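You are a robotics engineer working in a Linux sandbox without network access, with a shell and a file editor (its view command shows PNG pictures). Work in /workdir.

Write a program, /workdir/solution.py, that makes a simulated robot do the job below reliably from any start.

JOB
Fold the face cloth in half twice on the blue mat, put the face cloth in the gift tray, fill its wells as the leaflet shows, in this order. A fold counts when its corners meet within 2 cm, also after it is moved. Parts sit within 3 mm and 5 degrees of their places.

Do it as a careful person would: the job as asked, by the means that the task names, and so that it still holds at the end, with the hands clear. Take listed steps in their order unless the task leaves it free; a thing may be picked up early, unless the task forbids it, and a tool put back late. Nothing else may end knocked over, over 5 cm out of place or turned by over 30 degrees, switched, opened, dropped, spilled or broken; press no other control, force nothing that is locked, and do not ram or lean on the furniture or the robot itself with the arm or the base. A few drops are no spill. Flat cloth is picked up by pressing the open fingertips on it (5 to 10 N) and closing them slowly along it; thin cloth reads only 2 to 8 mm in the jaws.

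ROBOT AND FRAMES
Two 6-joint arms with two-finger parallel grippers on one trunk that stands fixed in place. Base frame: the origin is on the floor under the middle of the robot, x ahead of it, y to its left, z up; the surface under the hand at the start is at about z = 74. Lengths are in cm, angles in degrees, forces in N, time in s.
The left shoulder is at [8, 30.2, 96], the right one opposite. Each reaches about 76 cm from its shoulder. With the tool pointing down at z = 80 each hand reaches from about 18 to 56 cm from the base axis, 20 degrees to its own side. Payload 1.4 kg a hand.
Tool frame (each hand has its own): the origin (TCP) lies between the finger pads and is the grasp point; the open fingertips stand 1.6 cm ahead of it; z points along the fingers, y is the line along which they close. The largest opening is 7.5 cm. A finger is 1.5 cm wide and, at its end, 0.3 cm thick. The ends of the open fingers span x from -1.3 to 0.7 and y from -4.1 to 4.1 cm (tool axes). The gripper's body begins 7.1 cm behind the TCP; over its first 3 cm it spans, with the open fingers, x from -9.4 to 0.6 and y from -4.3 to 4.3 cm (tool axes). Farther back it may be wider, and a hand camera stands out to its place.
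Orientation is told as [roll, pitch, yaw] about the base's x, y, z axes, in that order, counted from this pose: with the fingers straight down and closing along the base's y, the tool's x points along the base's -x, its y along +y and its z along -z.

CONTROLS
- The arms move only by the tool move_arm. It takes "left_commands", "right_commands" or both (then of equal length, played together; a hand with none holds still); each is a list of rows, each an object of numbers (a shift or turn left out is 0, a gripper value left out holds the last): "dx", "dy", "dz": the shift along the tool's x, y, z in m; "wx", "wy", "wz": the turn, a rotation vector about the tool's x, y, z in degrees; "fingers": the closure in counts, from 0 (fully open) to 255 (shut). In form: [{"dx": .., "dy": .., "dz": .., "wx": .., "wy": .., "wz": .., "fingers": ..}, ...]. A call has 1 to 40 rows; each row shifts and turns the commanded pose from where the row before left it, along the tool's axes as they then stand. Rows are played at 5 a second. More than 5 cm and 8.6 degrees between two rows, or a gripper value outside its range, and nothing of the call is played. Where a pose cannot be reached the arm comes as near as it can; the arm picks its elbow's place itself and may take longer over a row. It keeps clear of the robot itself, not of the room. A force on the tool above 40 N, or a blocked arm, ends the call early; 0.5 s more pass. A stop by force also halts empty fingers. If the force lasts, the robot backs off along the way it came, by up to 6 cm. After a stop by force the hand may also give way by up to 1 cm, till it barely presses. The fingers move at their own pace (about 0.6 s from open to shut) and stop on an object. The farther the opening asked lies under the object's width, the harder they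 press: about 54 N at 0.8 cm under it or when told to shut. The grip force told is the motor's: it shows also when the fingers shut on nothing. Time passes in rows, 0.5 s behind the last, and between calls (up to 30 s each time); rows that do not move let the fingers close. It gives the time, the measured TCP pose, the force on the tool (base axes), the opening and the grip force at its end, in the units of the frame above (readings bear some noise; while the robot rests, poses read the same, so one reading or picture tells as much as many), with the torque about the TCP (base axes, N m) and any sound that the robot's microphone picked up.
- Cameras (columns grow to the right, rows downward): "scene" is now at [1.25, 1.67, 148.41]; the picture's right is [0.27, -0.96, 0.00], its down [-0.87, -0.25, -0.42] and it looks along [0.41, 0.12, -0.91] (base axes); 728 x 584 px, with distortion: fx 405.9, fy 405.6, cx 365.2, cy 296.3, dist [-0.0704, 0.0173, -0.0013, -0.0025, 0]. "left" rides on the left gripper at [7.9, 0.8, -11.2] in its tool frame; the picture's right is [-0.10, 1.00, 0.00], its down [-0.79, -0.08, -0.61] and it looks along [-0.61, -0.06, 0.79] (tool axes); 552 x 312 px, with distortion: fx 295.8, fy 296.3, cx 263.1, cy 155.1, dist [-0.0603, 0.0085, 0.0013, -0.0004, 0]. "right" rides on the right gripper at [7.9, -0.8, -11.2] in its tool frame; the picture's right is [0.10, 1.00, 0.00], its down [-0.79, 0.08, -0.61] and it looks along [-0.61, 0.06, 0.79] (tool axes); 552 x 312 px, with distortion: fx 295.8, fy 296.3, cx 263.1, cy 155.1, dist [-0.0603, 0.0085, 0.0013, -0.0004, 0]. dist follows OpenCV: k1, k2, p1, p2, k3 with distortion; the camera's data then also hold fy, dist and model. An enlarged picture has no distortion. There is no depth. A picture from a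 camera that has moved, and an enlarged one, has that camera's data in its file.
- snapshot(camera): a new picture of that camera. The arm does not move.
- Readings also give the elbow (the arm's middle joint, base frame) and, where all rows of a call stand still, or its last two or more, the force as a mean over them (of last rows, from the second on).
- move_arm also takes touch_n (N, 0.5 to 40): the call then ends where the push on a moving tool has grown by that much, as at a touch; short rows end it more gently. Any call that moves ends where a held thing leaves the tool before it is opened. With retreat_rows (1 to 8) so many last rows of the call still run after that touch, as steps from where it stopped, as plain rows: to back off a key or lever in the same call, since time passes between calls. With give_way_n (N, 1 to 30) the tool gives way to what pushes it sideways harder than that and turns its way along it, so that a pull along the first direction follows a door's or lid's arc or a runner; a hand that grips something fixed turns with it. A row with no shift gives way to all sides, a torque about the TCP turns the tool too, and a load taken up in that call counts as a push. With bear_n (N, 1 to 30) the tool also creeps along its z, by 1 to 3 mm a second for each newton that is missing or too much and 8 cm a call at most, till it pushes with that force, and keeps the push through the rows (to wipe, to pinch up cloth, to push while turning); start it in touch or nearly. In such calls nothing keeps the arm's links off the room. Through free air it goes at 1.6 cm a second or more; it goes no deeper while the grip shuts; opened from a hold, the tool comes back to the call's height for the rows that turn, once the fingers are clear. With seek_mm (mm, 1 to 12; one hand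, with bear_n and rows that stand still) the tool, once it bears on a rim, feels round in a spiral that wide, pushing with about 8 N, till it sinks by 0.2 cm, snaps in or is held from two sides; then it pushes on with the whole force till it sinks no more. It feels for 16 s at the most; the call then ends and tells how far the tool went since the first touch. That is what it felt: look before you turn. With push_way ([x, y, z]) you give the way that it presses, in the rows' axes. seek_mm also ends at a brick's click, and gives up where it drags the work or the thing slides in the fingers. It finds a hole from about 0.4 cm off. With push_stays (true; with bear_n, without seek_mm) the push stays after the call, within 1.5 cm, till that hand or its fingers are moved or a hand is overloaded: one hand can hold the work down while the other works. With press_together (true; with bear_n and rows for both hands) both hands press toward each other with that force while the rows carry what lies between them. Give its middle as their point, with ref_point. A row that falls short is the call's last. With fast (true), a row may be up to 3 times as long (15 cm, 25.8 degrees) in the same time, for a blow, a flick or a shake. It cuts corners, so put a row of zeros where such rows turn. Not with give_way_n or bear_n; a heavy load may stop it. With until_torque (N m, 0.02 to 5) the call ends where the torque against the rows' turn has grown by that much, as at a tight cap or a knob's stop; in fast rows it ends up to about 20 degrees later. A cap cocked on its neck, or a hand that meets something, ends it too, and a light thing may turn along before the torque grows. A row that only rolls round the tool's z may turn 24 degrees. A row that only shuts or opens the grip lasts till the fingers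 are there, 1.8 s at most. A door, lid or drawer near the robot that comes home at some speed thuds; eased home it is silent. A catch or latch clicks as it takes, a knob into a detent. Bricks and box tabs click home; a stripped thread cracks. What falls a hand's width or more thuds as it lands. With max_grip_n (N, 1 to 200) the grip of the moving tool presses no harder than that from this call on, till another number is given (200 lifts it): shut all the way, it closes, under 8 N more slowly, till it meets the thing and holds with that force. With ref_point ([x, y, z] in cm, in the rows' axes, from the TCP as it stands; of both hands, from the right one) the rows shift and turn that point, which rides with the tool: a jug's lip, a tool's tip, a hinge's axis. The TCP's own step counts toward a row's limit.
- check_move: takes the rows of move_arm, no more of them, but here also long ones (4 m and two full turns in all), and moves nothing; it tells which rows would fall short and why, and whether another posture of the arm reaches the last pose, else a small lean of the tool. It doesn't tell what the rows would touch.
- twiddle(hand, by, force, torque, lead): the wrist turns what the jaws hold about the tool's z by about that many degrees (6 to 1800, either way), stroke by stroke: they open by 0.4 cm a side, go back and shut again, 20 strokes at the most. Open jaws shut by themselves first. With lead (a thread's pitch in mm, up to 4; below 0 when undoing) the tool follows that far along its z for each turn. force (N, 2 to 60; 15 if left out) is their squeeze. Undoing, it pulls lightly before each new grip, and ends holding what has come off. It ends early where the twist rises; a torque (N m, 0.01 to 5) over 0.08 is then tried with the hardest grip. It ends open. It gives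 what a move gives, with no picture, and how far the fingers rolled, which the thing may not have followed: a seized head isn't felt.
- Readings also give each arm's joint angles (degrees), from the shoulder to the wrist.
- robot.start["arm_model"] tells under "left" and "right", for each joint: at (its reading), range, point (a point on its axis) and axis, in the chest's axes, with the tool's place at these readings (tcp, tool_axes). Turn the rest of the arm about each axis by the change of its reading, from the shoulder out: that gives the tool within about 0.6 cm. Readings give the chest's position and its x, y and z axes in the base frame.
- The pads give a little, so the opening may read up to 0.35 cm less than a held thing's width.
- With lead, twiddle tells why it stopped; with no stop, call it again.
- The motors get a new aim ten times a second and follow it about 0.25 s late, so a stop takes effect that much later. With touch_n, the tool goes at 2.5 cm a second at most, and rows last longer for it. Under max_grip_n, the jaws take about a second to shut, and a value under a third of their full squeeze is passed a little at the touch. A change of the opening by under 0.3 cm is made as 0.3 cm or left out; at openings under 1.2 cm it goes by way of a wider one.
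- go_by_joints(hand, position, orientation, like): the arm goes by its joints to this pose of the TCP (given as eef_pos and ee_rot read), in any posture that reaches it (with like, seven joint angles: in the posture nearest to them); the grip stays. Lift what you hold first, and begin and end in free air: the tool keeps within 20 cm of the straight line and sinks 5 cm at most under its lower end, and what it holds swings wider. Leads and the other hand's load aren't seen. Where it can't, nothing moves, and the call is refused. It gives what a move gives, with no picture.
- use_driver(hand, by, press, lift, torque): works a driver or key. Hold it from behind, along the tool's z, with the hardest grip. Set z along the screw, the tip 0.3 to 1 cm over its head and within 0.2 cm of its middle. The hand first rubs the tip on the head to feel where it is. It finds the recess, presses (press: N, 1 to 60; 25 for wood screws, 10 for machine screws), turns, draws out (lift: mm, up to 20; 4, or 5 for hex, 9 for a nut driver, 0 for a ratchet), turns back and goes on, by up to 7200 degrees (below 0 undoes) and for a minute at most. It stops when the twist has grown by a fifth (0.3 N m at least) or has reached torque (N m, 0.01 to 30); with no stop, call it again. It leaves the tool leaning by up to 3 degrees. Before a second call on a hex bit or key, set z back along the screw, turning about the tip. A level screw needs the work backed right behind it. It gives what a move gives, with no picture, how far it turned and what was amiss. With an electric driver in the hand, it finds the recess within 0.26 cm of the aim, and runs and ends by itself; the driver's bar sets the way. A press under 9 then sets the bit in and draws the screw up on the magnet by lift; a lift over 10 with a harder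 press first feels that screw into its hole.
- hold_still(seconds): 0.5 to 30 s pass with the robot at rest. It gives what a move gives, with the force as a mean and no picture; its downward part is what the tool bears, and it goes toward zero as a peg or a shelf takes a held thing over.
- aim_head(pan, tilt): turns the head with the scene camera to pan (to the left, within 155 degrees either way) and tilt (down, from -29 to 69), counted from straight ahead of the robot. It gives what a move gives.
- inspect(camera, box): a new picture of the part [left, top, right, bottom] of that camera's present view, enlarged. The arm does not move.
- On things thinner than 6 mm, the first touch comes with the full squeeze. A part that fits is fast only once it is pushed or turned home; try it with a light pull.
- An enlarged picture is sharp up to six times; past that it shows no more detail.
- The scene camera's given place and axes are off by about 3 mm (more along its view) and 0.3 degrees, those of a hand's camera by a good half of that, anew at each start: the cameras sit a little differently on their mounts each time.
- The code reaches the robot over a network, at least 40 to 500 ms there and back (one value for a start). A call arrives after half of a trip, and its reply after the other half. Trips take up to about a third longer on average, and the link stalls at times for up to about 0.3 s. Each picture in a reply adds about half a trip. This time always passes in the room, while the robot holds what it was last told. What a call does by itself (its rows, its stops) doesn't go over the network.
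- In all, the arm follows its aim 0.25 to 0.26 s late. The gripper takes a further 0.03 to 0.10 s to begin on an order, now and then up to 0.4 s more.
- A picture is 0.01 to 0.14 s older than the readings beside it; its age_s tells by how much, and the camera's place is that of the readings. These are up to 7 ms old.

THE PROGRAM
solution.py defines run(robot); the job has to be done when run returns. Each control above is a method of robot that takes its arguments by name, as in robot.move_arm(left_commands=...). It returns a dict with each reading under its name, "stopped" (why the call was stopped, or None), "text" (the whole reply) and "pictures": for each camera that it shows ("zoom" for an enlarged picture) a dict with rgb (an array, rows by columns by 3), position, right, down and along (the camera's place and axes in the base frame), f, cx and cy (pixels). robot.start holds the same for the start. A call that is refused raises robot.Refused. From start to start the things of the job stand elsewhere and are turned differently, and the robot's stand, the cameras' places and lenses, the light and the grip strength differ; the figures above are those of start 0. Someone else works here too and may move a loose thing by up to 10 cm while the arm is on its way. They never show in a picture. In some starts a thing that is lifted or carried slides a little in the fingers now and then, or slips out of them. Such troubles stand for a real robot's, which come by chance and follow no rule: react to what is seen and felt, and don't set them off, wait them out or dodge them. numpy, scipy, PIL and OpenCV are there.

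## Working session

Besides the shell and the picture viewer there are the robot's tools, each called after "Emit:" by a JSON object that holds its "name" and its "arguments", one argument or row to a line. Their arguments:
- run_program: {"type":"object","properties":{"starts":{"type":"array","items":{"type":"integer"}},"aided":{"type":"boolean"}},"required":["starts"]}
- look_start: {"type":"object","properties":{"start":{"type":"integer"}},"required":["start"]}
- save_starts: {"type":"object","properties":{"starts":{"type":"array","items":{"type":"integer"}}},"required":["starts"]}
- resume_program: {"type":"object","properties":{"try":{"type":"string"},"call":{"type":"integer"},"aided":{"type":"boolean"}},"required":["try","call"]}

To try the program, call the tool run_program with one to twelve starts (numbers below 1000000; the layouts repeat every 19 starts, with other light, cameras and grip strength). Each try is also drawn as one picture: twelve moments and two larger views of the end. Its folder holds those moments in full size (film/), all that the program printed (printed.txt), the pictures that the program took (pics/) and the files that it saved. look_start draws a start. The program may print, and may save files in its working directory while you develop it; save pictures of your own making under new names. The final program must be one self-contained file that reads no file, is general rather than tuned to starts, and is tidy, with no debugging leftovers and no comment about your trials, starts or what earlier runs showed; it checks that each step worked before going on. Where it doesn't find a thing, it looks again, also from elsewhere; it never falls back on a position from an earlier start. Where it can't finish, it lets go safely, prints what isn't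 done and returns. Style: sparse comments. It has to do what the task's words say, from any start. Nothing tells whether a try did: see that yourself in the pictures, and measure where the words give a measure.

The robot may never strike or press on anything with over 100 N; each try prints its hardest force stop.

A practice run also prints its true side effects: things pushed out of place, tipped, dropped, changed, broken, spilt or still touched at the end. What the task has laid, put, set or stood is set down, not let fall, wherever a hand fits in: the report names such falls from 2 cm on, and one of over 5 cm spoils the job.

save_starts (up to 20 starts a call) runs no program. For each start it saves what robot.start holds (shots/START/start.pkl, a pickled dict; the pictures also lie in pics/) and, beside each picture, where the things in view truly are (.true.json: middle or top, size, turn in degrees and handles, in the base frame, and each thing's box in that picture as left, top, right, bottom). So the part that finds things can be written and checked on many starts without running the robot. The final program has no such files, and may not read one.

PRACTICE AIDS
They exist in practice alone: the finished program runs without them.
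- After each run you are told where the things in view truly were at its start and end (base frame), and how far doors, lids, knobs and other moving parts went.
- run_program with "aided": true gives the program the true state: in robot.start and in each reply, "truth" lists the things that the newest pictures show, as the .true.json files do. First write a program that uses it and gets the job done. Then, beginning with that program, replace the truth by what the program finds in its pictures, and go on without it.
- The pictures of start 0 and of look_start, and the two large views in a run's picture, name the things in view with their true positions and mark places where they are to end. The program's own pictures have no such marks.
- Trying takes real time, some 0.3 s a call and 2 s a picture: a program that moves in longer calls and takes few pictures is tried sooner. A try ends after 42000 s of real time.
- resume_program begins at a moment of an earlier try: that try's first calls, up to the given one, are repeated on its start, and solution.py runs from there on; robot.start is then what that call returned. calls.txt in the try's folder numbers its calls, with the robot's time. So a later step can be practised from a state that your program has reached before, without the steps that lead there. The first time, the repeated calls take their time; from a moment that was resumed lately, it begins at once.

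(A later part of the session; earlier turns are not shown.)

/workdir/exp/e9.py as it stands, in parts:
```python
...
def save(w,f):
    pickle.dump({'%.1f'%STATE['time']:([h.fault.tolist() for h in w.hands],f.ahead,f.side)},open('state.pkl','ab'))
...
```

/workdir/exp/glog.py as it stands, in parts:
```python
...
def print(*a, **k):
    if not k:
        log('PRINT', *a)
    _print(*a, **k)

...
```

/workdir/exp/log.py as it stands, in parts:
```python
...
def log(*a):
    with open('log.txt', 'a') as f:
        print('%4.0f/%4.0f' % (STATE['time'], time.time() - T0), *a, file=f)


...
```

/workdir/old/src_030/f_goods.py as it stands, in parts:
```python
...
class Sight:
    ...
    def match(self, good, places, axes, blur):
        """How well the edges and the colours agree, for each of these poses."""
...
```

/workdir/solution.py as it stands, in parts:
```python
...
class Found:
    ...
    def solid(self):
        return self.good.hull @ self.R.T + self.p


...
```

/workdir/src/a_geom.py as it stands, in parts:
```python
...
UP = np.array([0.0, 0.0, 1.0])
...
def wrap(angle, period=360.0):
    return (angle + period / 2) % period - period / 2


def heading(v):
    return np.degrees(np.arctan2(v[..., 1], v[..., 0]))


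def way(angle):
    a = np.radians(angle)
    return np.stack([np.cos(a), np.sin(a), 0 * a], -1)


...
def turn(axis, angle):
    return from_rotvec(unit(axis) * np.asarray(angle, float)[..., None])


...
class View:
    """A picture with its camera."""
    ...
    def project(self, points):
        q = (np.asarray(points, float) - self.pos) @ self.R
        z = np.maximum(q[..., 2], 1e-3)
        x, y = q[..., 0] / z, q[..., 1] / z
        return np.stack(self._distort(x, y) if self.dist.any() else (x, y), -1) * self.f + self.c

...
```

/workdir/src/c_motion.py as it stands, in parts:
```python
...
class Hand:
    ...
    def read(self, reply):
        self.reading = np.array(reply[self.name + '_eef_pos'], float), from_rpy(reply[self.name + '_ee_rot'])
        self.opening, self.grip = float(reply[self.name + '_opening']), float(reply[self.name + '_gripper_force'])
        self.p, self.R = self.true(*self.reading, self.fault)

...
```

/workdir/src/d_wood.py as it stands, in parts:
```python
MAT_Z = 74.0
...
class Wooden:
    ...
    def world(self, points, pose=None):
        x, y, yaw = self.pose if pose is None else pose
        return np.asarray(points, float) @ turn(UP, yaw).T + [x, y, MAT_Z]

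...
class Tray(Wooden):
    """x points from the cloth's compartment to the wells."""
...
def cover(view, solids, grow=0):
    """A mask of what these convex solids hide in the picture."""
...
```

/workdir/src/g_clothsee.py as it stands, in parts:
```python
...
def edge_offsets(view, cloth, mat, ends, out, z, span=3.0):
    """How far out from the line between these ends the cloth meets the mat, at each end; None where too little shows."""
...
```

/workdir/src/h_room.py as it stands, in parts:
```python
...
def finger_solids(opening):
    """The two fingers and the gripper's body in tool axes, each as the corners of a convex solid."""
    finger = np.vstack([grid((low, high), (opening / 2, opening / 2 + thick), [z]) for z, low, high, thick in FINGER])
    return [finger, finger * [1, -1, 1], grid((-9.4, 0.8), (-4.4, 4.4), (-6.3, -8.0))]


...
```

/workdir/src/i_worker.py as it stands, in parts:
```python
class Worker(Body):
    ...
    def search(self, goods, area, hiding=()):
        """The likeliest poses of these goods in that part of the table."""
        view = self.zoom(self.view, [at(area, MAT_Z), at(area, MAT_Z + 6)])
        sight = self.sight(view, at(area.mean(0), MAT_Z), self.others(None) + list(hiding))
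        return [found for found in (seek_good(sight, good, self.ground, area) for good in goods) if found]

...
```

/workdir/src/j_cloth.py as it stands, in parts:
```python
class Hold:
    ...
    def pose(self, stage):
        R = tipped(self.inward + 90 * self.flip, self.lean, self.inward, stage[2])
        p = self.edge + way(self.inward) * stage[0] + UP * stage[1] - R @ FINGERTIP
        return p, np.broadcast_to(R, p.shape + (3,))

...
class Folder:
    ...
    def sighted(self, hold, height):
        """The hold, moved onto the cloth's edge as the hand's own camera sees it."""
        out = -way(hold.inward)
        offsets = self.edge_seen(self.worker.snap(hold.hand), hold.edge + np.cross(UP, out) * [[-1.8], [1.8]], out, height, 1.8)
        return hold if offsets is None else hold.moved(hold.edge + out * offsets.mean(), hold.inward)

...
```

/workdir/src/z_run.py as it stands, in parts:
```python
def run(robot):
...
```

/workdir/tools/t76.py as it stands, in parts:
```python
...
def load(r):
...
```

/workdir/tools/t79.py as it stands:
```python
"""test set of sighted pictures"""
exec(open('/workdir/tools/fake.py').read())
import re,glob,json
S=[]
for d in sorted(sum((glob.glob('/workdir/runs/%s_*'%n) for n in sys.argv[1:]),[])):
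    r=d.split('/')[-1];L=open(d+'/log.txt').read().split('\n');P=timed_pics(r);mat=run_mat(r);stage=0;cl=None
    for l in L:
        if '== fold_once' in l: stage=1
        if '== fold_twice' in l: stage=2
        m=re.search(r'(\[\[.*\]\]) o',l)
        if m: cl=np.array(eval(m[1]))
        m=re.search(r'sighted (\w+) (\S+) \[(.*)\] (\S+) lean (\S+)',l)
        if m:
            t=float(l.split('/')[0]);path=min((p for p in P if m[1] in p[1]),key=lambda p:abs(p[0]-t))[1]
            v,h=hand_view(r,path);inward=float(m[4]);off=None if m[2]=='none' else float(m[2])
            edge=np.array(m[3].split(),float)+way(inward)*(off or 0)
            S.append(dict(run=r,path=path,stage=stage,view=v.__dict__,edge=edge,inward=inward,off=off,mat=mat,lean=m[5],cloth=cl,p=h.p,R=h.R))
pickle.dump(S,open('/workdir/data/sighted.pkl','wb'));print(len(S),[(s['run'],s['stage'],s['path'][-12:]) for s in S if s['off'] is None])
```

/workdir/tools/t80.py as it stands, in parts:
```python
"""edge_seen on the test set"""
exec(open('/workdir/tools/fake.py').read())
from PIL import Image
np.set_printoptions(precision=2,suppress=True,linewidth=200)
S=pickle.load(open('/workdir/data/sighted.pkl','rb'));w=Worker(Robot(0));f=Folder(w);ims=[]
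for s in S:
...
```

View /tmp/v.png

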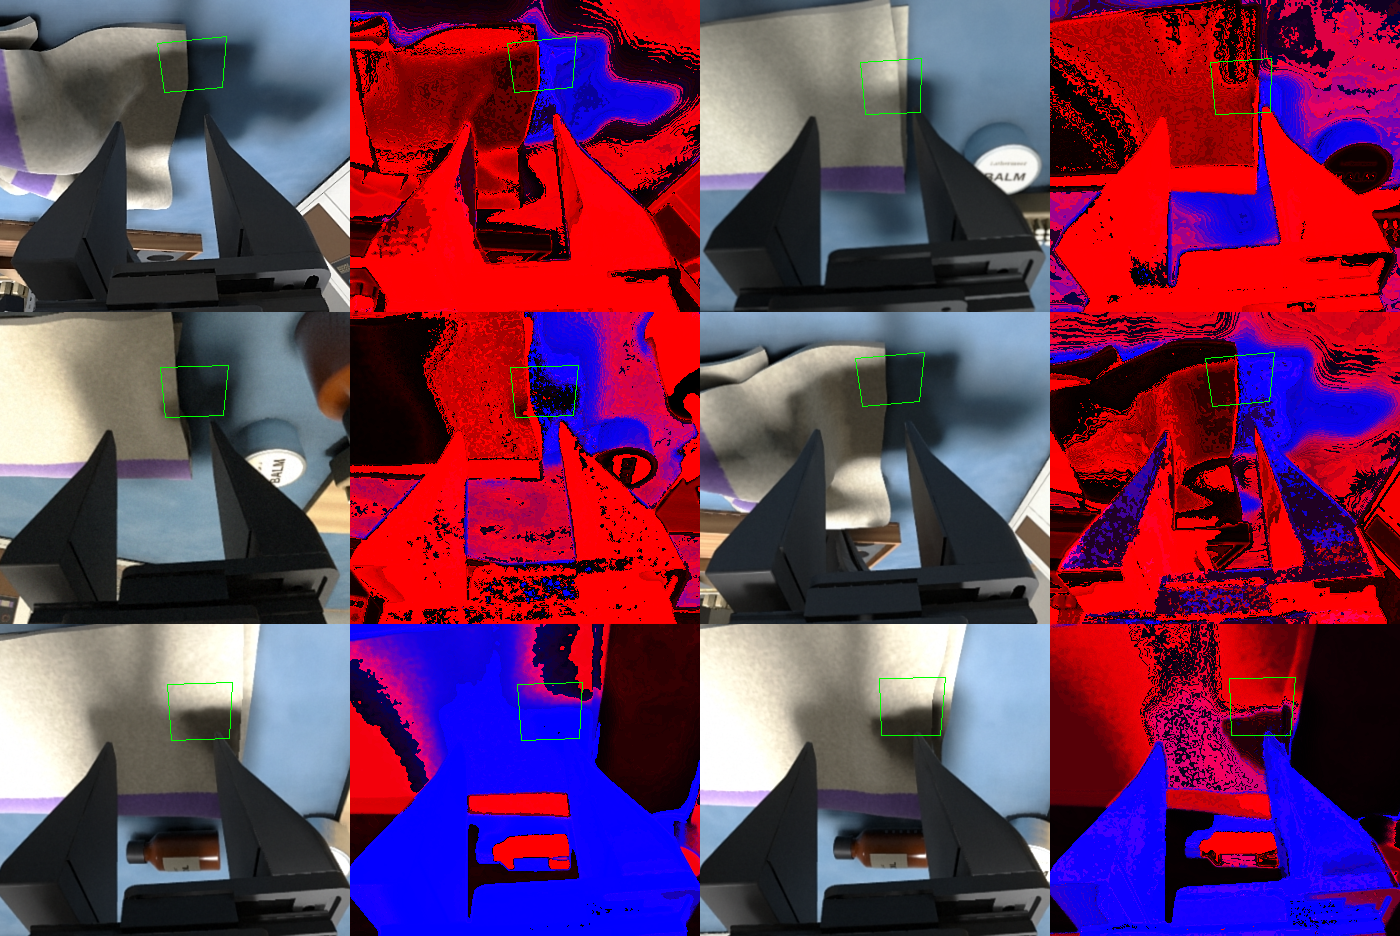

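```bash
cd /workdir && cat > tools/t81.py <<'EOF'
"""every pinch of the second fold"""
import sys,glob,subprocess,re,numpy as np
np.set_printoptions(precision=1,suppress=True,linewidth=200)
g=lambda l:np.array(re.findall(r'\((\S+) (\S+) (\S+)\)',l),float)
for r in sorted(sum((glob.glob('data/r%s_*'%n) for n in sys.argv[1:]),[])):
    L=subprocess.run(['python3','tools/t67.py',r],capture_output=True,text=True).stdout.strip().split('\n')
    L=[l for l in L[1:] if re.match(r' ?\d+r',l)]
    o=[float(re.search(r' o(\S+)',l)[1]) for l in L]
    P=[n for n,l in enumerate(L) if l.startswith('10r') and o[n]<1.5 and o[n-1]>4]
    for p in P if len(P)>1 else []:
        a,b,c=g(L[p-1]),g(L[p]),g(L[p+1])
        print(r[-7:],'o %.2f %.2f'%(o[p],o[p+1]),'depth3 %.1f depth0 %.1f'%(a[0,1]+2.43-a[3,1],a[0,1]+2.43-a[4,1]),'hand went %.1f'%(b[0,1]-a[0,1]),'drag %4.1f'%(b[1,1]-a[1,1]),'z %.1f'%a[0,2],'3:',(c[3]-c[0]),'0:',(c[4]-c[0]),'' if p!=P[-1] else '  <-')
EOF
python3 tools/t81.py 032 033 034
```

```text
032_170 o 0.64 0.52 depth3 2.4 depth0 3.7 hand went 2.1 drag -0.5 z 1.5 3: [-3.1 -0.6  1.9] 0: [-1.8 -2.2 -1. ] 
032_170 o 0.80 0.68 depth3 3.1 depth0 3.8 hand went 2.2 drag  0.0 z 1.4 3: [-3.1 -0.9  2. ] 0: [-1.7 -2.5 -1.2]   <-
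033_177 o 1.00 0.95 depth3 2.9 depth0 3.2 hand went 2.1 drag  0.0 z 1.5 3: [-3.  -0.8  1.7] 0: [-2.5 -0.7 -0.5] 
033_177 o 0.70 0.68 depth3 3.3 depth0 3.5 hand went 2.3 drag  0.0 z 1.6 3: [-2.8 -1.2  1.6] 0: [-2.4 -0.9 -0.6]   <-
033_183 o 0.95 0.90 depth3 2.5 depth0 3.6 hand went 2.0 drag -0.4 z 1.9 3: [-3.5  0.6  1.2] 0: [-3.8 -0.7 -0.1] 
033_183 o 0.86 0.73 depth3 2.7 depth0 3.6 hand went 2.0 drag  0.0 z 1.9 3: [-3.6  1.   2.1] 0: [-2.7 -2.3 -1.3]   <-
034_191 o 0.91 0.53 depth3 3.1 depth0 3.6 hand went 2.2 drag -0.1 z 1.9 3: [-3.8 -2.4 -1.2] 0: [-3.4 -2.  -2. ] 
034_191 o 0.84 0.77 depth3 3.8 depth0 3.9 hand went 2.2 drag  0.2 z 1.9 3: [-3.8 -2.5  0.7] 0: [-3.8 -2.  -0.5]   <-
034_194 o 0.91 0.87 depth3 2.4 depth0 3.2 hand went 2.2 drag  0.0 z 1.4 3: [-3.2 -2.1 -0.2] 0: [-2.1 -1.4 -1.6] 
034_194 o 0.84 0.83 depth3 2.3 depth0 2.7 hand went 2.3 drag  0.0 z 1.5 3: [-3.1 -1.   1.6] 0: [-2.7  0.  -0.9] 
034_194 o 0.90 0.59 depth3 3.1 depth0 3.4 hand went 2.1 drag  0.0 z 1.5 3: [-2.7 -1.6  1.9] 0: [-2.2 -1.3 -0.5]   <-
034_197 o 1.02 0.92 depth3 2.8 depth0 3.2 hand went 2.1 drag  0.0 z 1.3 3: [-3.2 -0.8  2.1] 0: [-2.9 -1.8 -0.8] 
034_197 o 1.04 1.00 depth3 3.0 depth0 3.3 hand went 2.0 drag  0.0 z 1.3 3: [-3.2 -0.7  2.1] 0: [-3.  -2.1 -0.9] 
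034_197 o 0.92 0.70 depth3 3.0 depth0 3.3 hand went 2.0 drag  0.0 z 1.3 3: [-3.1 -1.4  1.5] 0: [-2.8 -2.3 -1.3]   <-
034_207 o 0.97 0.80 depth3 2.9 depth0 3.6 hand went 1.9 drag -0.3 z 1.8 3: [-3.8 -0.9  0.9] 0: [-3.3 -1.8  0.1] 
034_207 o 0.93 0.80 depth3 3.1 depth0 3.8 hand went 2.0 drag  0.0 z 1.8 3: [-3.5 -2.4  0. ] 0: [-2.6 -3.  -2. ] 
034_207 o 0.78 0.70 depth3 3.3 depth0 3.7 hand went 2.0 drag  0.0 z 1.9 3: [-3.5 -2.4  0.3] 0: [-2.4 -3.  -2.4]   <-
034_208 o 0.00 0.00 depth3 2.3 depth0 3.5 hand went 2.3 drag  0.0 z 2.3 3: [-5.2 -1.7 -1.1] 0: [-4.8 -2.7 -2.4] 
034_208 o 0.81 0.81 depth3 5.4 depth0 6.5 hand went 1.5 drag -1.2 z 1.7 3: [-4.2 -3.  -1. ] 0: [-3.8 -3.3 -2.4] 
034_208 o 0.87 0.76 depth3 5.2 depth0 6.1 hand went 1.2 drag -0.8 z 1.7 3: [-3.9 -3.  -1.1] 0: [-4.  -2.8 -2.4]   <-
```

```bash
cd /workdir && sed -n 86,119p data/r034_208/log.txt | cut -c1-200; python3 tools/t67.py data/r034_191 | cut -c1-170; python3 tools/t67.py data/r034_201 | cut -c1-170
```

```text
 157/ 787 > unmoved
 157/ 789 < unmoved True
 157/ 789 > tray_moved
 157/ 791     wood Tray [ 35.9 -11.8 -13.1] 1.00
 157/ 791 < tray_moved False
 157/ 792     sighted left 0.48 [31.3 30.6 74. ] -94 lean 0
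 157/ 792 > pinch
 159/ 794    1r  l[31.2 30.1 77.4] e[0 5 3] Fz0 o4.92 [[27.0,31.0,74.3],[25.0,3.4,74.4],[26.0,2.5,75.9],[26.3,29.9,75.6]] o0.52 t75.9
 160/ 795    1r  l[31.3 29.6 77.1] e[1 0 0] Fz2 o4.92 [[27.0,31.0,74.3],[25.0,3.4,74.4],[26.0,2.5,75.9],[26.3,29.9,75.6]] o0.52 t75.9
 162/ 799    7r bear_n  l[31.2 29.6 76.6] e[0 0 0] Fz2 o4.92 [[27.0,31.0,74.3],[25.0,3.4,74.4],[26.0,2.5,75.9],[26.3,29.9,75.6]] o0.52 t75.9
 164/ 804    7r bear_n  l[31.3 29.7 76.3] e[0 0 0] Fz12 o4.90 [[27.0,31.0,74.3],[25.0,3.4,74.4],[26.0,2.5,75.9],[26.3,29.9,75.6]] o0.52 t75.9
 167/ 819    10r max_grip_n bear_n  l[31.2 27.4 75.5] e[0 0 0] Fz12 o0.00 [[26.4,30.1,74.3],[25.0,3.4,74.4],[26.0,2.5,75.9],[26.0,29.1,75.6]] o0.50 t76.0
 168/ 825    1r  l[31.  27.4 76.7] e[-2  0 -4] Fz-2 o0.00 [[26.4,30.4,74.3],[25.0,3.3,74.4],[26.0,2.5,75.9],[25.9,29.4,75.6]] o0.50 t76.0
 168/ 825 < pinch False
 168/ 825 > put_back
 169/ 828    1r  l[30.9 27.6 76.1] e[-2 -1 -2] Fz0 o0.00 [[26.4,30.4,74.3],[25.0,3.3,74.4],[26.0,2.5,75.9],[25.9,29.4,75.6]] o0.50 t76.0
 171/ 841    7r  l[31.1 29.4 76.2] e[-1 -3 -2] Fz2 o4.90 [[26.8,34.1,74.3],[24.7,6.3,74.4],[25.5,5.5,75.9],[26.3,33.1,75.6]] o0.52 t75.9
 172/ 845    2r  l[31.2 29.3 79.5] e[ 1 -4 -3] Fz-1 o4.90 [[26.8,34.1,74.3],[24.7,6.3,74.4],[25.5,5.5,75.9],[26.3,33.1,75.6]] o0.52 t75.9
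 172/ 847     sighted left none [31.4 31.1 74. ] -94 lean 0
 172/ 847 > pinch
 174/ 848    1r  l[31.2 29.2 77.1] e[ 0 -4  0] Fz2 o4.90 [[26.8,34.1,74.3],[24.7,6.3,74.4],[25.5,5.5,75.9],[26.3,33.1,75.6]] o0.52 t75.9
 174/ 850    1r  l[31.  29.6 77.1] e[-2  0 -1] Fz-1 o4.90 [[26.8,34.1,74.3],[24.7,6.3,74.4],[25.5,5.5,75.9],[26.3,33.1,75.6]] o0.52 t75.9
 175/ 851    1r  l[31.4 29.7 77.2] e[2 1 0] Fz1 o4.90 [[26.8,34.1,74.3],[24.7,6.3,74.4],[25.5,5.5,75.9],[26.3,33.1,75.6]] o0.52 t75.9
 176/ 852    1r  l[31.1 29.8 77.1] e[-1  1 -1] Fz-1 o4.90 [[26.8,34.1,74.3],[24.7,6.3,74.4],[25.5,5.5,75.9],[26.3,33.1,75.6]] o0.52 t75.9
 178/ 856    7r bear_n  l[31.1 29.7 76.6] e[0 0 0] Fz2 o4.90 [[26.8,34.1,74.3],[24.7,6.3,74.4],[25.5,5.5,75.9],[26.3,33.1,75.6]] o0.52 t75.9
 180/ 868    7r bear_n  l[31.  29.8 75.7] e[0 0 0] Fz10 o4.90 [[26.8,34.1,74.3],[24.7,6.3,74.4],[25.5,5.5,75.9],[26.3,33.1,75.6]] o0.52 t75.9
 188/ 933    10r max_grip_n bear_n  l[30.7 28.3 75.6] e[0 0 0] Fz11 o0.81 [[27.4,32.2,74.3],[24.4,7.5,74.5],[25.2,6.6,75.9],[26.8,31.6,75.3]] o0.46 t76.8
 189/ 940    1r  l[30.8 27.7 76.7] e[ 1 -6 -4] Fz-2 o0.81 [[27.2,31.2,74.3],[24.4,7.4,74.5],[25.2,6.6,75.9],[26.8,30.9,75.7]] o0.45 t77.5
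 189/ 940 < pinch True
 189/ 940 > put_back
 189/ 947    1r  l[31.2 27.  76. ] e[ 2 -6 -2] Fz2 o0.78 [[27.5,30.5,74.3],[24.4,6.6,74.5],[25.3,5.7,75.9],[27.2,30.1,75.4]] o0.45 t77.2
 191/ 962    7r  l[31.4 28.7 76.1] e[  2 -10  -3] Fz1 o4.90 [[27.3,33.6,74.3],[24.4,6.6,74.5],[25.3,5.7,75.9],[27.0,32.7,75.1]] o0.51 t75.9
 192/ 967    2r  l[31.5 28.8 79.5] e[ 3 -9 -4] Fz-1 o4.90 [[27.3,33.6,74.3],[24.4,6.6,74.5],[25.3,5.7,75.9],[26.9,32.7,75.1]] o0.51 t75.9
 192/ 968     sighted left none [31.4 31.1 74. ] -94 lean 0
# data/r034_191 side 1 [1 2 3 0]
 1r l (-38.2 -50.9 25.1) o4.92 1(0.0 0.0 0.4) 2(0.5 -0.0 1.7) 3(-0.2 -27.3 1.6) 0(0.0 -27.8 0.3) t75.8
20r l (4.8 -26.0 6.1) o4.92 1(0.0 0.0 0.4) 2(0.5 -0.0 1.7) 3(-0.2 -27.3 1.6) 0(0.0 -27.8 0.3) t75.8
          sighted left 0.43 [32.8 33.4 74. ] -94 lean -1
 1r l (4.9 -26.2 3.4) o4.92 1(0.0 0.0 0.4) 2(0.5 -0.0 1.7) 3(-0.2 -27.3 1.6) 0(0.0 -27.8 0.3) t75.8
 1r l (4.9 -26.6 3.0) o4.92 1(0.0 0.0 0.4) 2(0.5 -0.0 1.7) 3(-0.2 -27.3 1.6) 0(0.0 -27.8 0.3) t75.8
 1r l (5.0 -26.6 3.1) o4.92 1(0.0 0.0 0.4) 2(0.5 -0.0 1.7) 3(-0.2 -27.3 1.6) 0(0.0 -27.8 0.3) t75.8
 7r l (5.0 -26.6 2.1) o4.92 1(0.0 0.0 0.4) 2(0.5 -0.0 1.7) 3(-0.2 -27.3 1.6) 0(0.0 -27.8 0.3) t75.9
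 7r l (4.9 -26.6 1.9) o4.90 1(0.0 0.0 0.4) 2(0.5 -0.0 1.7) 3(-0.2 -27.3 1.7) 0(0.0 -27.8 0.3) t75.9
10r l (4.2 -24.4 2.1) o0.91 1(0.1 -0.1 0.4) 2(0.6 -0.1 1.7) 3(0.3 -26.9 1.0) 0(0.4 -26.0 0.4) t76.2
 1r l (4.4 -24.3 2.9) o0.53 1(0.1 -0.1 0.4) 2(0.6 -0.0 1.7) 3(0.6 -26.7 1.7) 0(1.0 -26.3 0.9) t77.0
 1r l (5.0 -24.3 2.1) o0.53 1(0.1 -0.1 0.4) 2(0.6 -0.0 1.7) 3(1.2 -26.7 0.7) 0(1.5 -26.3 0.3) t76.4
 7r l (5.1 -26.0 2.0) o4.90 1(0.1 -0.1 0.4) 2(0.6 -0.0 1.7) 3(0.9 -26.8 0.8) 0(1.2 -26.7 0.3) t76.3
 2r l (5.5 -26.1 4.8) o4.90 1(0.1 -0.1 0.4) 2(0.6 -0.0 1.7) 3(-0.0 -27.3 0.9) 0(0.3 -27.3 0.3) t75.8
          sighted left -0.60 [32.8 33.9 74. ] -94 lean -
 1r l (5.6 -25.6 2.5) o4.90 1(0.1 -0.1 0.4) 2(0.6 -0.0 1.7) 3(-0.0 -27.3 0.9) 0(0.3 -27.3 0.3) t75.8
 1r l (5.0 -25.9 2.9) o4.90 1(0.1 -0.1 0.4) 2(0.6 -0.0 1.7) 3(-0.2 -27.2 0.9) 0(0.2 -27.3 0.3) t75.8
 1r l (5.0 -25.9 3.1) o4.90 1(0.1 -0.1 0.4) 2(0.6 -0.0 1.7) 3(-0.2 -27.2 0.9) 0(0.2 -27.3 0.3) t75.8
 7r l (5.0 -25.9 2.2) o4.90 1(0.1 -0.1 0.4) 2(0.6 -0.0 1.7) 3(-0.2 -27.2 0.9) 0(0.2 -27.3 0.3) t75.8
 7r l (4.9 -25.8 1.9) o4.90 1(0.1 -0.1 0.4) 2(0.6 -0.0 1.7) 3(-0.2 -27.2 0.9) 0(0.1 -27.3 0.3) t75.8
10r l (4.0 -23.6 2.1) o0.84 1(0.1 0.1 0.4) 2(0.7 0.1 1.7) 3(0.1 -26.1 3.4) 0(0.9 -25.6 2.7) t77.4
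 1r l (4.4 -23.5 2.9) o0.77 1(0.1 0.1 0.4) 2(0.7 0.1 1.7) 3(0.6 -26.0 3.6) 0(0.6 -25.5 2.4) t77.7
 3r l (5.6 -20.3 5.0) o0.77 1(0.1 0.1 0.4) 2(0.7 0.1 1.7) 3(1.6 -21.5 6.8) 0(2.0 -22.2 4.8) t80.8
11r l (6.0 -6.2 7.3) o0.72 1(0.1 0.1 0.4) 2(0.7 0.1 1.7) 3(1.4 -5.3 8.6) 0(1.3 -6.3 6.2) t82.6
 4r l (6.2 -3.7 4.7) o0.72 1(0.1 0.2 0.4) 2(0.6 0.2 1.7) 3(1.6 -2.8 6.1) 0(1.8 -3.7 4.0) t80.1
 1r l (5.4 -3.8 5.3) o0.72 1(0.1 0.2 0.4) 2(0.6 0.2 1.7) 3(1.1 -3.2 7.0) 0(0.9 -4.2 4.8) t81.0
 1r l (5.2 -3.8 5.3) o0.72 1(0.1 0.2 0.4) 2(0.6 0.2 1.7) 3(0.8 -3.4 7.0) 0(0.7 -4.5 4.8) t81.0
 1r l (5.2 -3.5 4.6) o0.72 1(0.1 0.2 0.4) 2(0.6 0.2 1.7) 3(0.9 -3.0 6.4) 0(0.8 -4.0 4.2) t80.4
 1r l (5.3 -3.5 4.7) o4.32 1(0.1 0.2 0.4) 2(0.5 0.2 1.5) 3(0.1 -0.4 3.9) 0(0.3 -2.9 3.4) t78.6
11r l (5.1 3.5 10.2) o4.32 1(0.1 0.2 0.4) 2(0.4 0.2 0.9) 3(-0.1 0.3 2.0) 0(0.1 -2.2 2.9) t77.8
27r l (-38.3 -50.9 25.6) o4.32 1(0.1 0.2 0.4) 2(0.4 0.2 0.9) 3(-0.1 0.3 2.0) 0(0.1 -2.2 2.9) t77.8
# data/r034_201 side -1 [0 3 2 1]
 1r l (-36.2 32.3 24.8) o4.97 1(0.0 0.0 0.3) 2(1.1 1.2 1.8) 3(-0.0 -26.2 1.9) 0(0.4 -27.7 0.4) t75.9
30r l (4.2 -26.5 5.9) o4.97 1(0.0 0.0 0.3) 2(1.1 1.2 1.8) 3(-0.0 -26.2 1.9) 0(0.4 -27.7 0.4) t75.9
          sighted left 0.11 [31.  -1.4 74. ] 89 lean 0
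 1r l (4.2 -26.7 3.3) o4.97 1(0.0 0.0 0.3) 2(1.1 1.2 1.8) 3(-0.0 -26.2 1.9) 0(0.4 -27.7 0.4) t75.9
 1r l (4.2 -26.9 3.0) o4.97 1(0.0 0.0 0.3) 2(1.1 1.2 1.8) 3(-0.0 -26.2 1.9) 0(0.4 -27.7 0.4) t75.9
 1r l (4.2 -26.9 3.1) o4.97 1(0.0 0.0 0.3) 2(1.1 1.2 1.8) 3(-0.0 -26.2 1.9) 0(0.4 -27.7 0.4) t75.9
 7r l (4.2 -26.9 2.5) o4.97 1(0.0 0.0 0.3) 2(1.1 1.2 1.8) 3(-0.0 -26.2 1.9) 0(0.4 -27.7 0.4) t75.9
 7r l (4.2 -26.9 1.4) o4.93 1(0.0 0.0 0.3) 2(1.1 1.2 1.8) 3(-0.0 -26.2 1.9) 0(0.4 -27.7 0.4) t75.9
10r l (4.1 -25.0 1.6) o0.79 1(0.0 -0.3 0.3) 2(1.1 1.0 1.8) 3(0.1 -25.6 3.1) 0(1.9 -27.4 0.3) t77.1
 1r l (3.9 -24.6 2.6) o0.65 1(0.0 -0.4 0.3) 2(1.1 0.9 1.8) 3(-0.2 -25.0 3.4) 0(2.2 -26.9 1.2) t77.5
 4r l (4.2 -20.7 5.4) o0.65 1(0.0 -0.4 0.3) 2(1.1 0.9 1.8) 3(-0.3 -19.2 6.0) 0(2.1 -22.9 4.1) t80.3
13r l (4.5 -5.3 7.9) o0.65 1(0.0 -0.4 0.3) 2(1.1 0.9 1.8) 3(0.3 -2.9 7.6) 0(1.6 -7.3 7.6) t82.8
 4r l (4.4 -2.1 5.5) o0.65 1(0.0 -0.3 0.3) 2(1.0 1.0 1.5) 3(0.4 0.2 5.2) 0(1.8 -4.1 5.2) t80.6
 1r l (4.2 -2.7 5.4) o0.65 1(0.0 -0.4 0.3) 2(0.9 1.0 1.2) 3(0.4 0.0 4.9) 0(1.5 -4.8 5.2) t80.5
 1r l (4.2 -2.3 4.5) o0.65 1(0.0 -0.4 0.3) 2(0.8 1.0 0.9) 3(0.6 0.5 3.9) 0(1.4 -4.4 4.2) t80.0
 1r l (4.1 -2.5 4.4) o4.25 1(0.0 -0.3 0.3) 2(0.8 0.9 0.7) 3(0.4 1.3 2.5) 0(0.4 -0.1 4.5) t79.3
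12r l (4.2 4.3 9.9) o4.25 1(0.0 -0.3 0.3) 2(0.8 0.9 0.6) 3(0.2 1.5 1.2) 0(0.5 1.2 2.4) t77.5
18r l (-36.1 32.2 25.0) o4.25 1(0.0 -0.3 0.3) 2(0.8 0.9 0.6) 3(0.2 1.5 1.2) 0(0.5 1.2 2.4) t77.5
```

```bash
cd /workdir && cat > tools/t82.py <<'EOF'
"""a plainer edge_seen on the test set"""
exec(open('/workdir/tools/fake.py').read())
from PIL import Image
np.set_printoptions(precision=2,suppress=True,linewidth=200)
S=pickle.load(open('/workdir/data/sighted.pkl','rb'));ims=[];D={0:[],1:[],2:[]};lv=[]
for s in S:
    v=View.__new__(View);v.__dict__=s['view'];out=-way(s['inward']);span=3.2;h=(0.5,0.5,1.15)[s['stage']]
    ends=s['edge']+np.cross(UP,out)*[[-1.8],[1.8]]
    rgb=cv2.GaussianBlur(v.rgb,(0,0),1.0)+2.0
    warmth=np.log(rgb[...,0]**2/(rgb[...,1]*rgb[...,2]))
    hidden=cover(v,[solid@s['R'].T+s['p'] for solid in finger_solids((4.1,4.9,7.5)[s['stage']])],4)
    around=(cover(v,[np.vstack([ends+out*run for run in (-span,span+1)])])>hidden)
    cold,warm=np.percentile(warmth[around],(12,80));lv.append((cold,warm))
    c=np.clip((warmth-cold)/max(warm-cold,0.4)*2-0.5,0,1)
    e=edge_offsets(v,c*(hidden==0),(1-c)*(hidden==0),ends[:,:2],out,MAT_Z+h,span)
    e=None if e is None else e.mean()
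    odd=e is None or s['off'] is None or abs(e-s['off'])>0.3
    if not odd: D[s['stage']].append(e-s['off'])
    else:
        print(s['run'],s['path'][-12:],s['stage'],s['off'],e,'%.2f %.2f'%(cold,warm))
        a=v.rgb.copy()
        for o,col in ((e,(0,255,0)),(s['off'],(255,0,0))):
            if o is not None: cv2.polylines(a,[v.project(ends+out*o+UP*h).round().astype(np.int32)],False,col)
        m=int(np.clip(v.project(s['edge'])[0]-120,0,312));ims.append(a[:200,m:m+240])
for k,d in D.items(): print(k,len(d),'%.2f %.2f'%(np.mean(d),np.std(d)))
print(np.percentile(lv,(0,5,50,95,100),axis=0).T)
ims+= [0*ims[0]]*(-len(ims)%5)
Image.fromarray(np.vstack([np.hstack(ims[i:i+5]) for i in range(0,min(20,len(ims)),5)])).save('/tmp/v.png')
EOF
python3 tools/t82.py
```

```text
032_start152 101_left.png 1 0.68 1.2872491283500478 -0.55 0.32
032_start152 33_right.png 2 0.63 1.249925294918138 -0.57 0.35
032_start153 48_right.png 0 -0.31 -0.6320696733459552 -0.67 0.17
032_start153 102_left.png 1 0.59 1.1811688650391652 -0.75 0.09
032_start153 31_right.png 2 0.46 0.78123815174005 -0.74 0.19
032_start154 066_left.png 0 -0.67 -1.3698174710261881 -0.60 0.08
032_start154 92_right.png 0 0.02 None -0.56 1.30
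032_start154 144_left.png 1 0.5 0.8821754476553152 -0.61 0.21
032_start155 49_right.png 0 -0.41 -0.9019525933466324 -0.66 0.24
032_start155 104_left.png 1 1.16 2.2187888579895416 -0.53 0.40
032_start156 122_left.png 1 0.64 1.3016949956560546 -0.63 0.27
032_start156 57_right.png 2 0.66 1.2941931751968963 -0.86 0.12
032_start157 73_right.png 0 -0.11 -0.4316103578917986 -0.82 0.76
032_start157 126_left.png 1 0.68 1.297332051007501 -0.47 0.29
032_start157 161_left.png 2 0.86 1.661673014168494 -0.68 0.30
032_start160 120_left.png 1 0.78 1.565614473105533 -0.87 0.08
032_start162 45_right.png 0 -0.29 -0.6182479630866242 -0.60 0.38
032_start162 097_left.png 1 0.71 1.249999999999984 -0.73 0.26
032_start162 125_left.png 2 0.69 1.3634816074152603 -0.50 0.26
032_start164 145_left.png 1 1.34 2.663811656407425 -0.83 0.12
032_start164 183_left.png 2 0.43 0.8520746548943738 -0.78 0.05
032_start165 124_left.png 1 0.66 1.2259383286245569 -0.58 0.37
032_start167 081_left.png 0 -0.35 -0.7089891506346101 -0.52 0.07
032_start167 121_left.png 1 0.77 1.5045757235947306 -0.59 0.23
032_start167 149_left.png 2 0.73 1.4214130615095844 -0.52 0.25
032_start170 101_left.png 1 0.64 1.2667356157091874 -0.76 0.21
032_start170 114_left.png 1 -0.48 -0.9971474958652414 -0.80 0.18
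032_start170 47_right.png 2 0.71 1.346094975846045 -0.68 0.22
033_start171 105_left.png 1 0.65 1.2499297608250157 -0.64 0.37
033_start173 71_right.png 0 -0.02 None -0.50 1.22
033_start173 120_left.png 1 0.59 1.157665837323697 -0.60 0.26
033_start175 116_left.png 1 0.49 0.9878696411731477 -0.69 0.28
033_start175 46_right.png 2 0.48 0.941236085037036 -0.54 0.36
033_start176 72_right.png 0 -0.69 -1.1978390303009463 -0.57 -0.40
033_start176 124_left.png 1 0.58 1.1321892488657987 -0.43 0.35
033_start177 061_left.png 0 None -0.19198434162542993 -0.90 0.27
033_start177 108_left.png 1 0.87 1.6320573041350335 -0.76 0.17
033_start177 119_left.png 1 -0.68 -1.3984015516024484 -0.84 0.14
033_start177 52_right.png 2 0.5 0.8233191182484059 -0.97 0.16
033_start179 120_left.png 1 0.7 1.272165947952289 -0.85 0.21
033_start179 52_right.png 2 0.53 0.9879169016027383 -0.96 0.16
033_start181 101_left.png 1 0.69 1.3983360006554693 -0.82 0.07
033_start183 153_left.png 1 1.16 2.3284313024756527 -0.66 0.18
033_start183 163_left.png 1 -0.31 -0.7232041536265279 -0.78 0.17
033_start184 125_left.png 1 0.54 0.98688710731924 -0.57 0.39
033_start184 57_right.png 2 0.79 1.5164030043429313 -0.70 0.35
033_start186 73_right.png 0 -0.38 -0.6920456507128085 -0.51 0.32
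033_start186 082_left.png 0 -0.47 -0.8120834648655353 -0.28 0.06
033_start186 123_left.png 1 1.08 2.1750047680143725 -0.33 0.46
033_start186 151_left.png 2 0.51 0.8975502106151111 -0.33 0.46
033_start187 060_left.png 0 -0.24 -0.5568783366849259 -0.71 0.30
033_start187 126_left.png 2 0.44 0.7847374334498136 -0.65 0.22
033_start189 101_left.png 1 0.65 1.1999999999999842 -0.75 0.25
033_start189 32_right.png 2 0.8 1.5418884859133526 -0.65 0.24
034_start190 49_right.png 0 -0.38 -0.7637930818977062 -0.83 -0.02
034_start190 098_left.png 1 None 1.0134620015235918 -0.78 0.14
034_start190 129_left.png 2 0.35 0.7019623672487565 -0.64 0.14
034_start190 172_left.png 2 -0.46 -0.9453841742266993 -0.65 0.12
034_start190 193_left.png 2 -0.41 -0.810855095490639 -0.65 0.12
034_start191 103_left.png 1 0.43 0.8916056927477196 -0.47 0.19
034_start191 115_left.png 1 -0.6 -1.2397514682416972 -0.52 0.17
034_start191 145_left.png 2 0.67 1.3031198341829984 -0.59 0.20
034_start191 187_left.png 2 -0.7 -1.3635086119282547 -0.66 -0.17
034_start191 206_left.png 2 -0.48 -0.9709049153560179 -0.65 0.17
034_start193 100_left.png 1 0.6 1.183403642095651 -0.83 0.16
034_start193 50_right.png 2 -1.12 -2.2117679635626915 -0.83 -0.55
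034_start193 70_right.png 2 -1.16 -2.2775090194475407 -0.83 -0.58
034_start193 90_right.png 2 -1.32 -2.63872480397311 -0.84 -0.61
034_start194 121_left.png 1 0.69 1.300951512072857 -0.62 0.33
034_start194 132_left.png 1 None -0.7621084115075902 -0.61 0.31
034_start194 143_left.png 1 -0.5 -1.006941030029596 -0.60 0.31
034_start194 174_left.png 2 0.43 0.8207905471149268 -0.40 0.32
034_start194 196_left.png 2 0.55 1.1267931065234542 -0.40 0.31
034_start194 216_left.png 2 -0.47 -0.9010389976580443 -0.52 0.30
034_start197 097_left.png 1 0.93 1.90090080453326 -0.50 0.34
034_start197 109_left.png 1 -0.36 -0.7891158931122659 -0.55 0.33
034_start197 152_left.png 2 0.35 0.6718431901230857 -0.56 0.34
034_start197 210_left.png 2 0.33 0.6656839210874539 -0.61 0.34
034_start198 47_right.png 0 -0.38 -0.7979789563496797 -0.52 0.25
034_start198 101_left.png 1 0.79 1.566229816035072 -0.52 0.30
034_start198 150_left.png 2 -0.28 -0.5895798269947921 -0.51 0.30
034_start199 48_right.png 0 -0.26 None -0.62 1.09
034_start199 059_left.png 0 -0.48 -0.9811453492856903 -0.63 0.21
034_start199 106_left.png 1 0.72 1.4114748301823474 -0.70 0.21
034_start199 134_left.png 2 0.67 1.382446363779152 -0.57 0.22
034_start199 173_left.png 2 -0.3 -0.6293292773847798 -0.62 0.21
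034_start201 128_left.png 2 0.47 0.9499999999999851 -0.51 0.35
034_start201 148_left.png 2 -0.57 -1.1863264380500742 -0.54 0.19
034_start201 168_left.png 2 0.39 0.7515158438901013 -0.53 0.35
034_start201 188_left.png 2 -0.37 -0.7534335090071295 -0.54 0.33
034_start204 50_right.png 0 -0.91 -1.8010795224638954 -0.64 -0.48
034_start204 106_left.png 1 0.72 1.40012301657461 -0.56 0.33
034_start204 159_left.png 2 -0.97 -1.8422665151758975 -0.58 -0.43
034_start204 180_left.png 2 -0.73 -1.4697649056159463 -0.55 0.22
034_start204 200_left.png 2 -0.78 -1.5302670714517106 -0.58 0.15
034_start206 059_left.png 0 -0.32 -0.8173735221890852 -0.74 0.32
034_start206 129_left.png 2 0.58 1.1241874671807799 -0.57 0.24
034_start206 189_left.png 2 -0.21 -0.5147132674643379 -0.62 0.22
034_start207 49_right.png 0 -0.41 -0.7675057451800955 -0.91 -0.63
034_start207 058_left.png 0 -0.68 -1.309270095822348 -0.61 0.10
034_start207 104_left.png 1 1.35 2.7499999999999787 -0.47 0.31
034_start207 116_left.png 1 -0.58 -1.19895927214337 -0.59 0.29
034_start207 158_left.png 2 1.23 2.437933488929518 -0.69 0.30
034_start207 180_left.png 2 1.1 2.156248803153022 -0.69 0.30
034_start207 201_left.png 2 0.79 1.450408917227519 -0.70 0.30
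034_start207 220_left.png 2 0.84 1.598571623462869 -0.69 0.30
034_start208 057_left.png 0 None -0.14011200189190326 -0.76 0.35
034_start208 100_left.png 1 0.48 0.9584670231892023 -0.68 0.24
034_start208 111_left.png 1 None 2.7499999999999787 -0.51 0.29
034_start208 125_left.png 1 None 2.2267634084335786 -0.54 0.26
034_start208 218_left.png 2 0.54 1.187943690260882 -0.56 0.06
034_start208 237_left.png 2 -0.43 -0.84034732013475 -0.58 0.04
0 68 -0.09 0.15
1 5 -0.08 0.11
2 23 0.04 0.16
[[-0.97 -0.86 -0.61 -0.42 -0.28]
 [-0.63  0.    0.23  0.39  1.3 ]]
```

View /tmp/v.png

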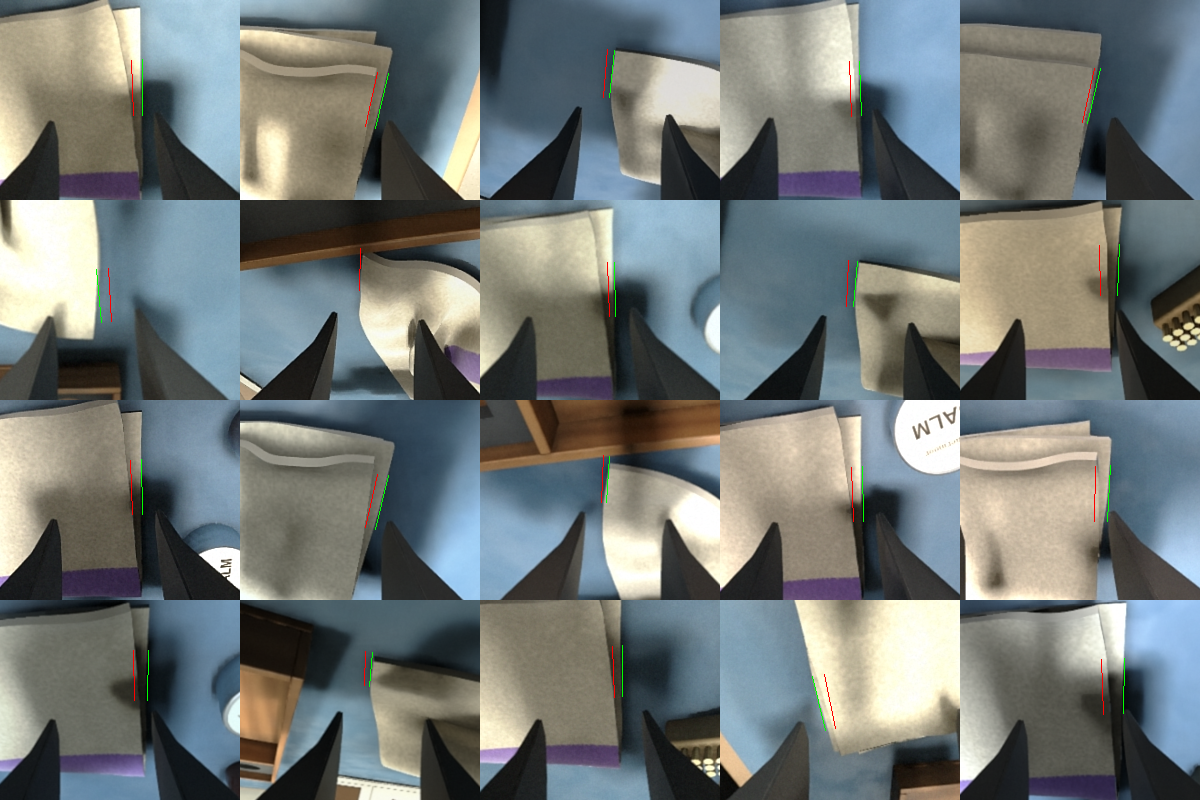

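```bash
cd /workdir && sed -i 's/+way(inward)\*(off or 0)//' tools/t79.py && python3 tools/t79.py 032 033 034 >/dev/null && sed -i 's/max(warm-cold,0.4)/np.clip(warm-cold,0.4,0.8)/' tools/t82.py && python3 tools/t82.py | tail -30
```

```text
033_start177 061_left.png 0 None -0.1596991161556357 -0.90 0.27
034_start190 098_left.png 1 None 1.0348787227824126 -0.78 0.14
034_start194 132_left.png 1 None -0.7406125137814568 -0.61 0.31
034_start208 057_left.png 0 None -0.11673389409548174 -0.76 0.35
034_start208 111_left.png 1 None 2.7499999999999787 -0.51 0.29
034_start208 125_left.png 1 None 2.2267634084335786 -0.54 0.26
0 88 -0.02 0.05
1 44 -0.03 0.05
2 70 -0.03 0.05
[[-0.98 -0.86 -0.61 -0.42 -0.28]
 [-0.38  0.05  0.24  0.39  1.3 ]]
```

View /tmp/v.png

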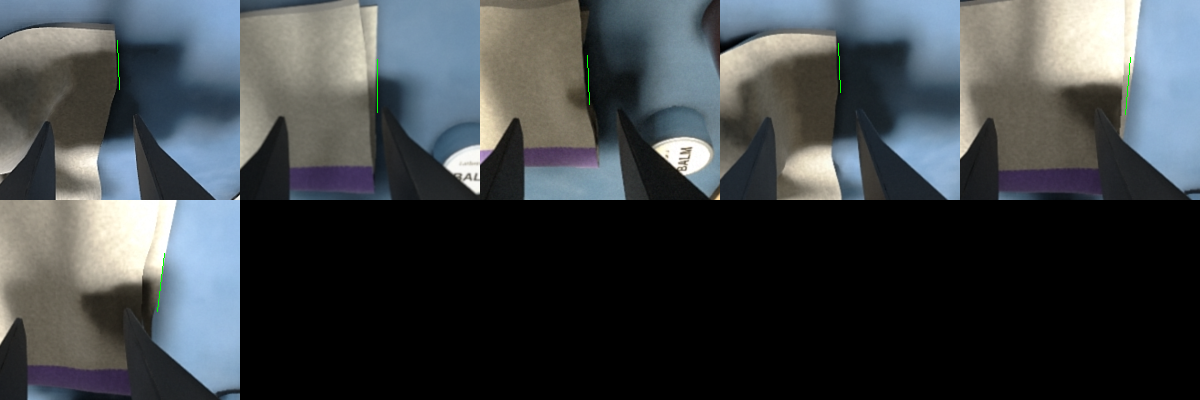

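```bash
cd /workdir && cat > tools/t83.py <<'EOF'
"""where the corners land in the compartment: distance from its middle along and across, before and after letting go"""
exec(open('/workdir/tools/fake.py').read())
import re,glob
np.set_printoptions(precision=1,suppress=True,linewidth=200)
for r in sorted(sum((glob.glob('/workdir/data/r%s_*'%n) for n in sys.argv[1:]),[])):
    L=open(r+'/log.txt').read().split('\n')
    try: i=[k for k,l in enumerate(L) if '== fold_twice' in l][0];j=[k for k,l in enumerate(L) if '== to_tray' in l][0]
    except IndexError: continue
    C=lambda l:np.array(eval(re.search(r'\[\[.*\]\]',l)[0]));P=lambda l:np.array(re.search(r'[lr]\[([-\d. ]+)\] e',l)[1].split(),float)
    t=Tray(np.array(re.search(r'Tray \[(.*)\]',[l for l in L[i:j] if 'wood Tray' in l][-1])[1].split(),float));mid=t.world(Tray.COMPARTMENT)
    rows=[l for l in L[i:j] if re.search(r' \d+r .*\[\[',l)]
    k=[n for n,l in enumerate(rows) if re.search(r' [78]r .* o[4567]\.\d\d',l) and 'bear_n' not in l][-1]
    v=P(rows[k-1])[:2]-C(rows[k+1])[:,:2].mean(0);d=C(rows[k+1])[:,:2].mean(0)-mid[:2]
    v=P(rows[k-5])[:2]-P(rows[k-1])[:2];an=t.pose[2]+90*np.round((heading(v)-t.pose[2])/90);M=turn(UP,an)
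    f=lambda l:((C(l)-mid)@M)
    print(r[-7:],'%4.0f'%wrap(an),rows[k].split('[')[0][-1],'hand',((P(rows[k-1])-mid)@M),'before',f(rows[k-1]).mean(0)[:2],'after',f(rows[k+1])[:,0],f(rows[k+1])[:,1],re.search(r' t\S+',rows[k+1])[0])
EOF
python3 tools/t83.py 033
```

```text
033_171    4 l hand [-2.2 -2.4  3.4] before [-3.9 -6.1] after [-8.3 -8.3 -8.3 -8.3] [-5.5 -6.3 -6.5 -6.2]  t78.1
033_173    6 l hand [-2.3 -3.1  2.9] before [-2.8 -6.1] after [-7.3 -7.5 -6.5 -7.4] [-5.6 -5.4 -6.8 -6.4]  t78.1
033_175    8 r hand [-2.4 -3.3  2.9] before [-3.3 -5.5] after [-7.5 -7.3 -6.7 -7.8] [-5.5 -6.  -6.9 -6.7]  t77.5
033_176   -4 l hand [-2.2 -3.   3. ] before [-2.2 -5.9] after [-7.  -5.1 -6.9 -7. ] [-5.3 -5.7 -5.7 -6.3]  t78.1
033_177  -11 r hand [-2.  -3.6  2.9] before [-2.5 -6.3] after [-6.5 -6.2 -5.5 -6.5] [-5.5 -6.  -7.  -7. ]  t77.8
033_179    1 r hand [-2.1 -3.5  3.1] before [-3.2 -5.9] after [-7.1 -6.9 -6.3 -7.2] [-5.7 -6.3 -7.1 -7. ]  t77.6
033_181  -17 l hand [-2.3 -3.3  3.2] before [-3.4 -5.9] after [-7.8 -8.  -6.9 -7.6] [-5.3 -5.2 -6.5 -6.4]  t78.1
033_183    5 l hand [-2.4 -3.1  3.1] before [-2.7 -5.7] after [-7.6 -7.8 -7.2 -7.2] [-5.3 -5.8 -6.4 -6.6]  t77.7
033_184   -2 r hand [-2.3 -3.2  3.1] before [-3.3 -6.1] after [-7.4 -6.5 -5.9 -7.4] [-6.  -7.2 -7.7 -7.2]  t77.7
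033_186   -2 l hand [-2.3 -2.8  3.2] before [-2.7 -6.3] after [-7.4 -6.5 -6.2 -7.4] [-5.4 -6.5 -7.  -6.7]  t78.0
033_187  -86 l hand [-2.5  3.3  3.2] before [-3.3  7.5] after [-7.5 -7.7 -8.  -7.3] [6.9 7.5 8.4 7.9]  t77.6
033_189  -13 r hand [-2.3 -3.1  2.9] before [-3.8 -5.4] after [-8.  -7.3 -6.9 -8. ] [-5.7 -6.5 -7.1 -6.8]  t77.5
```

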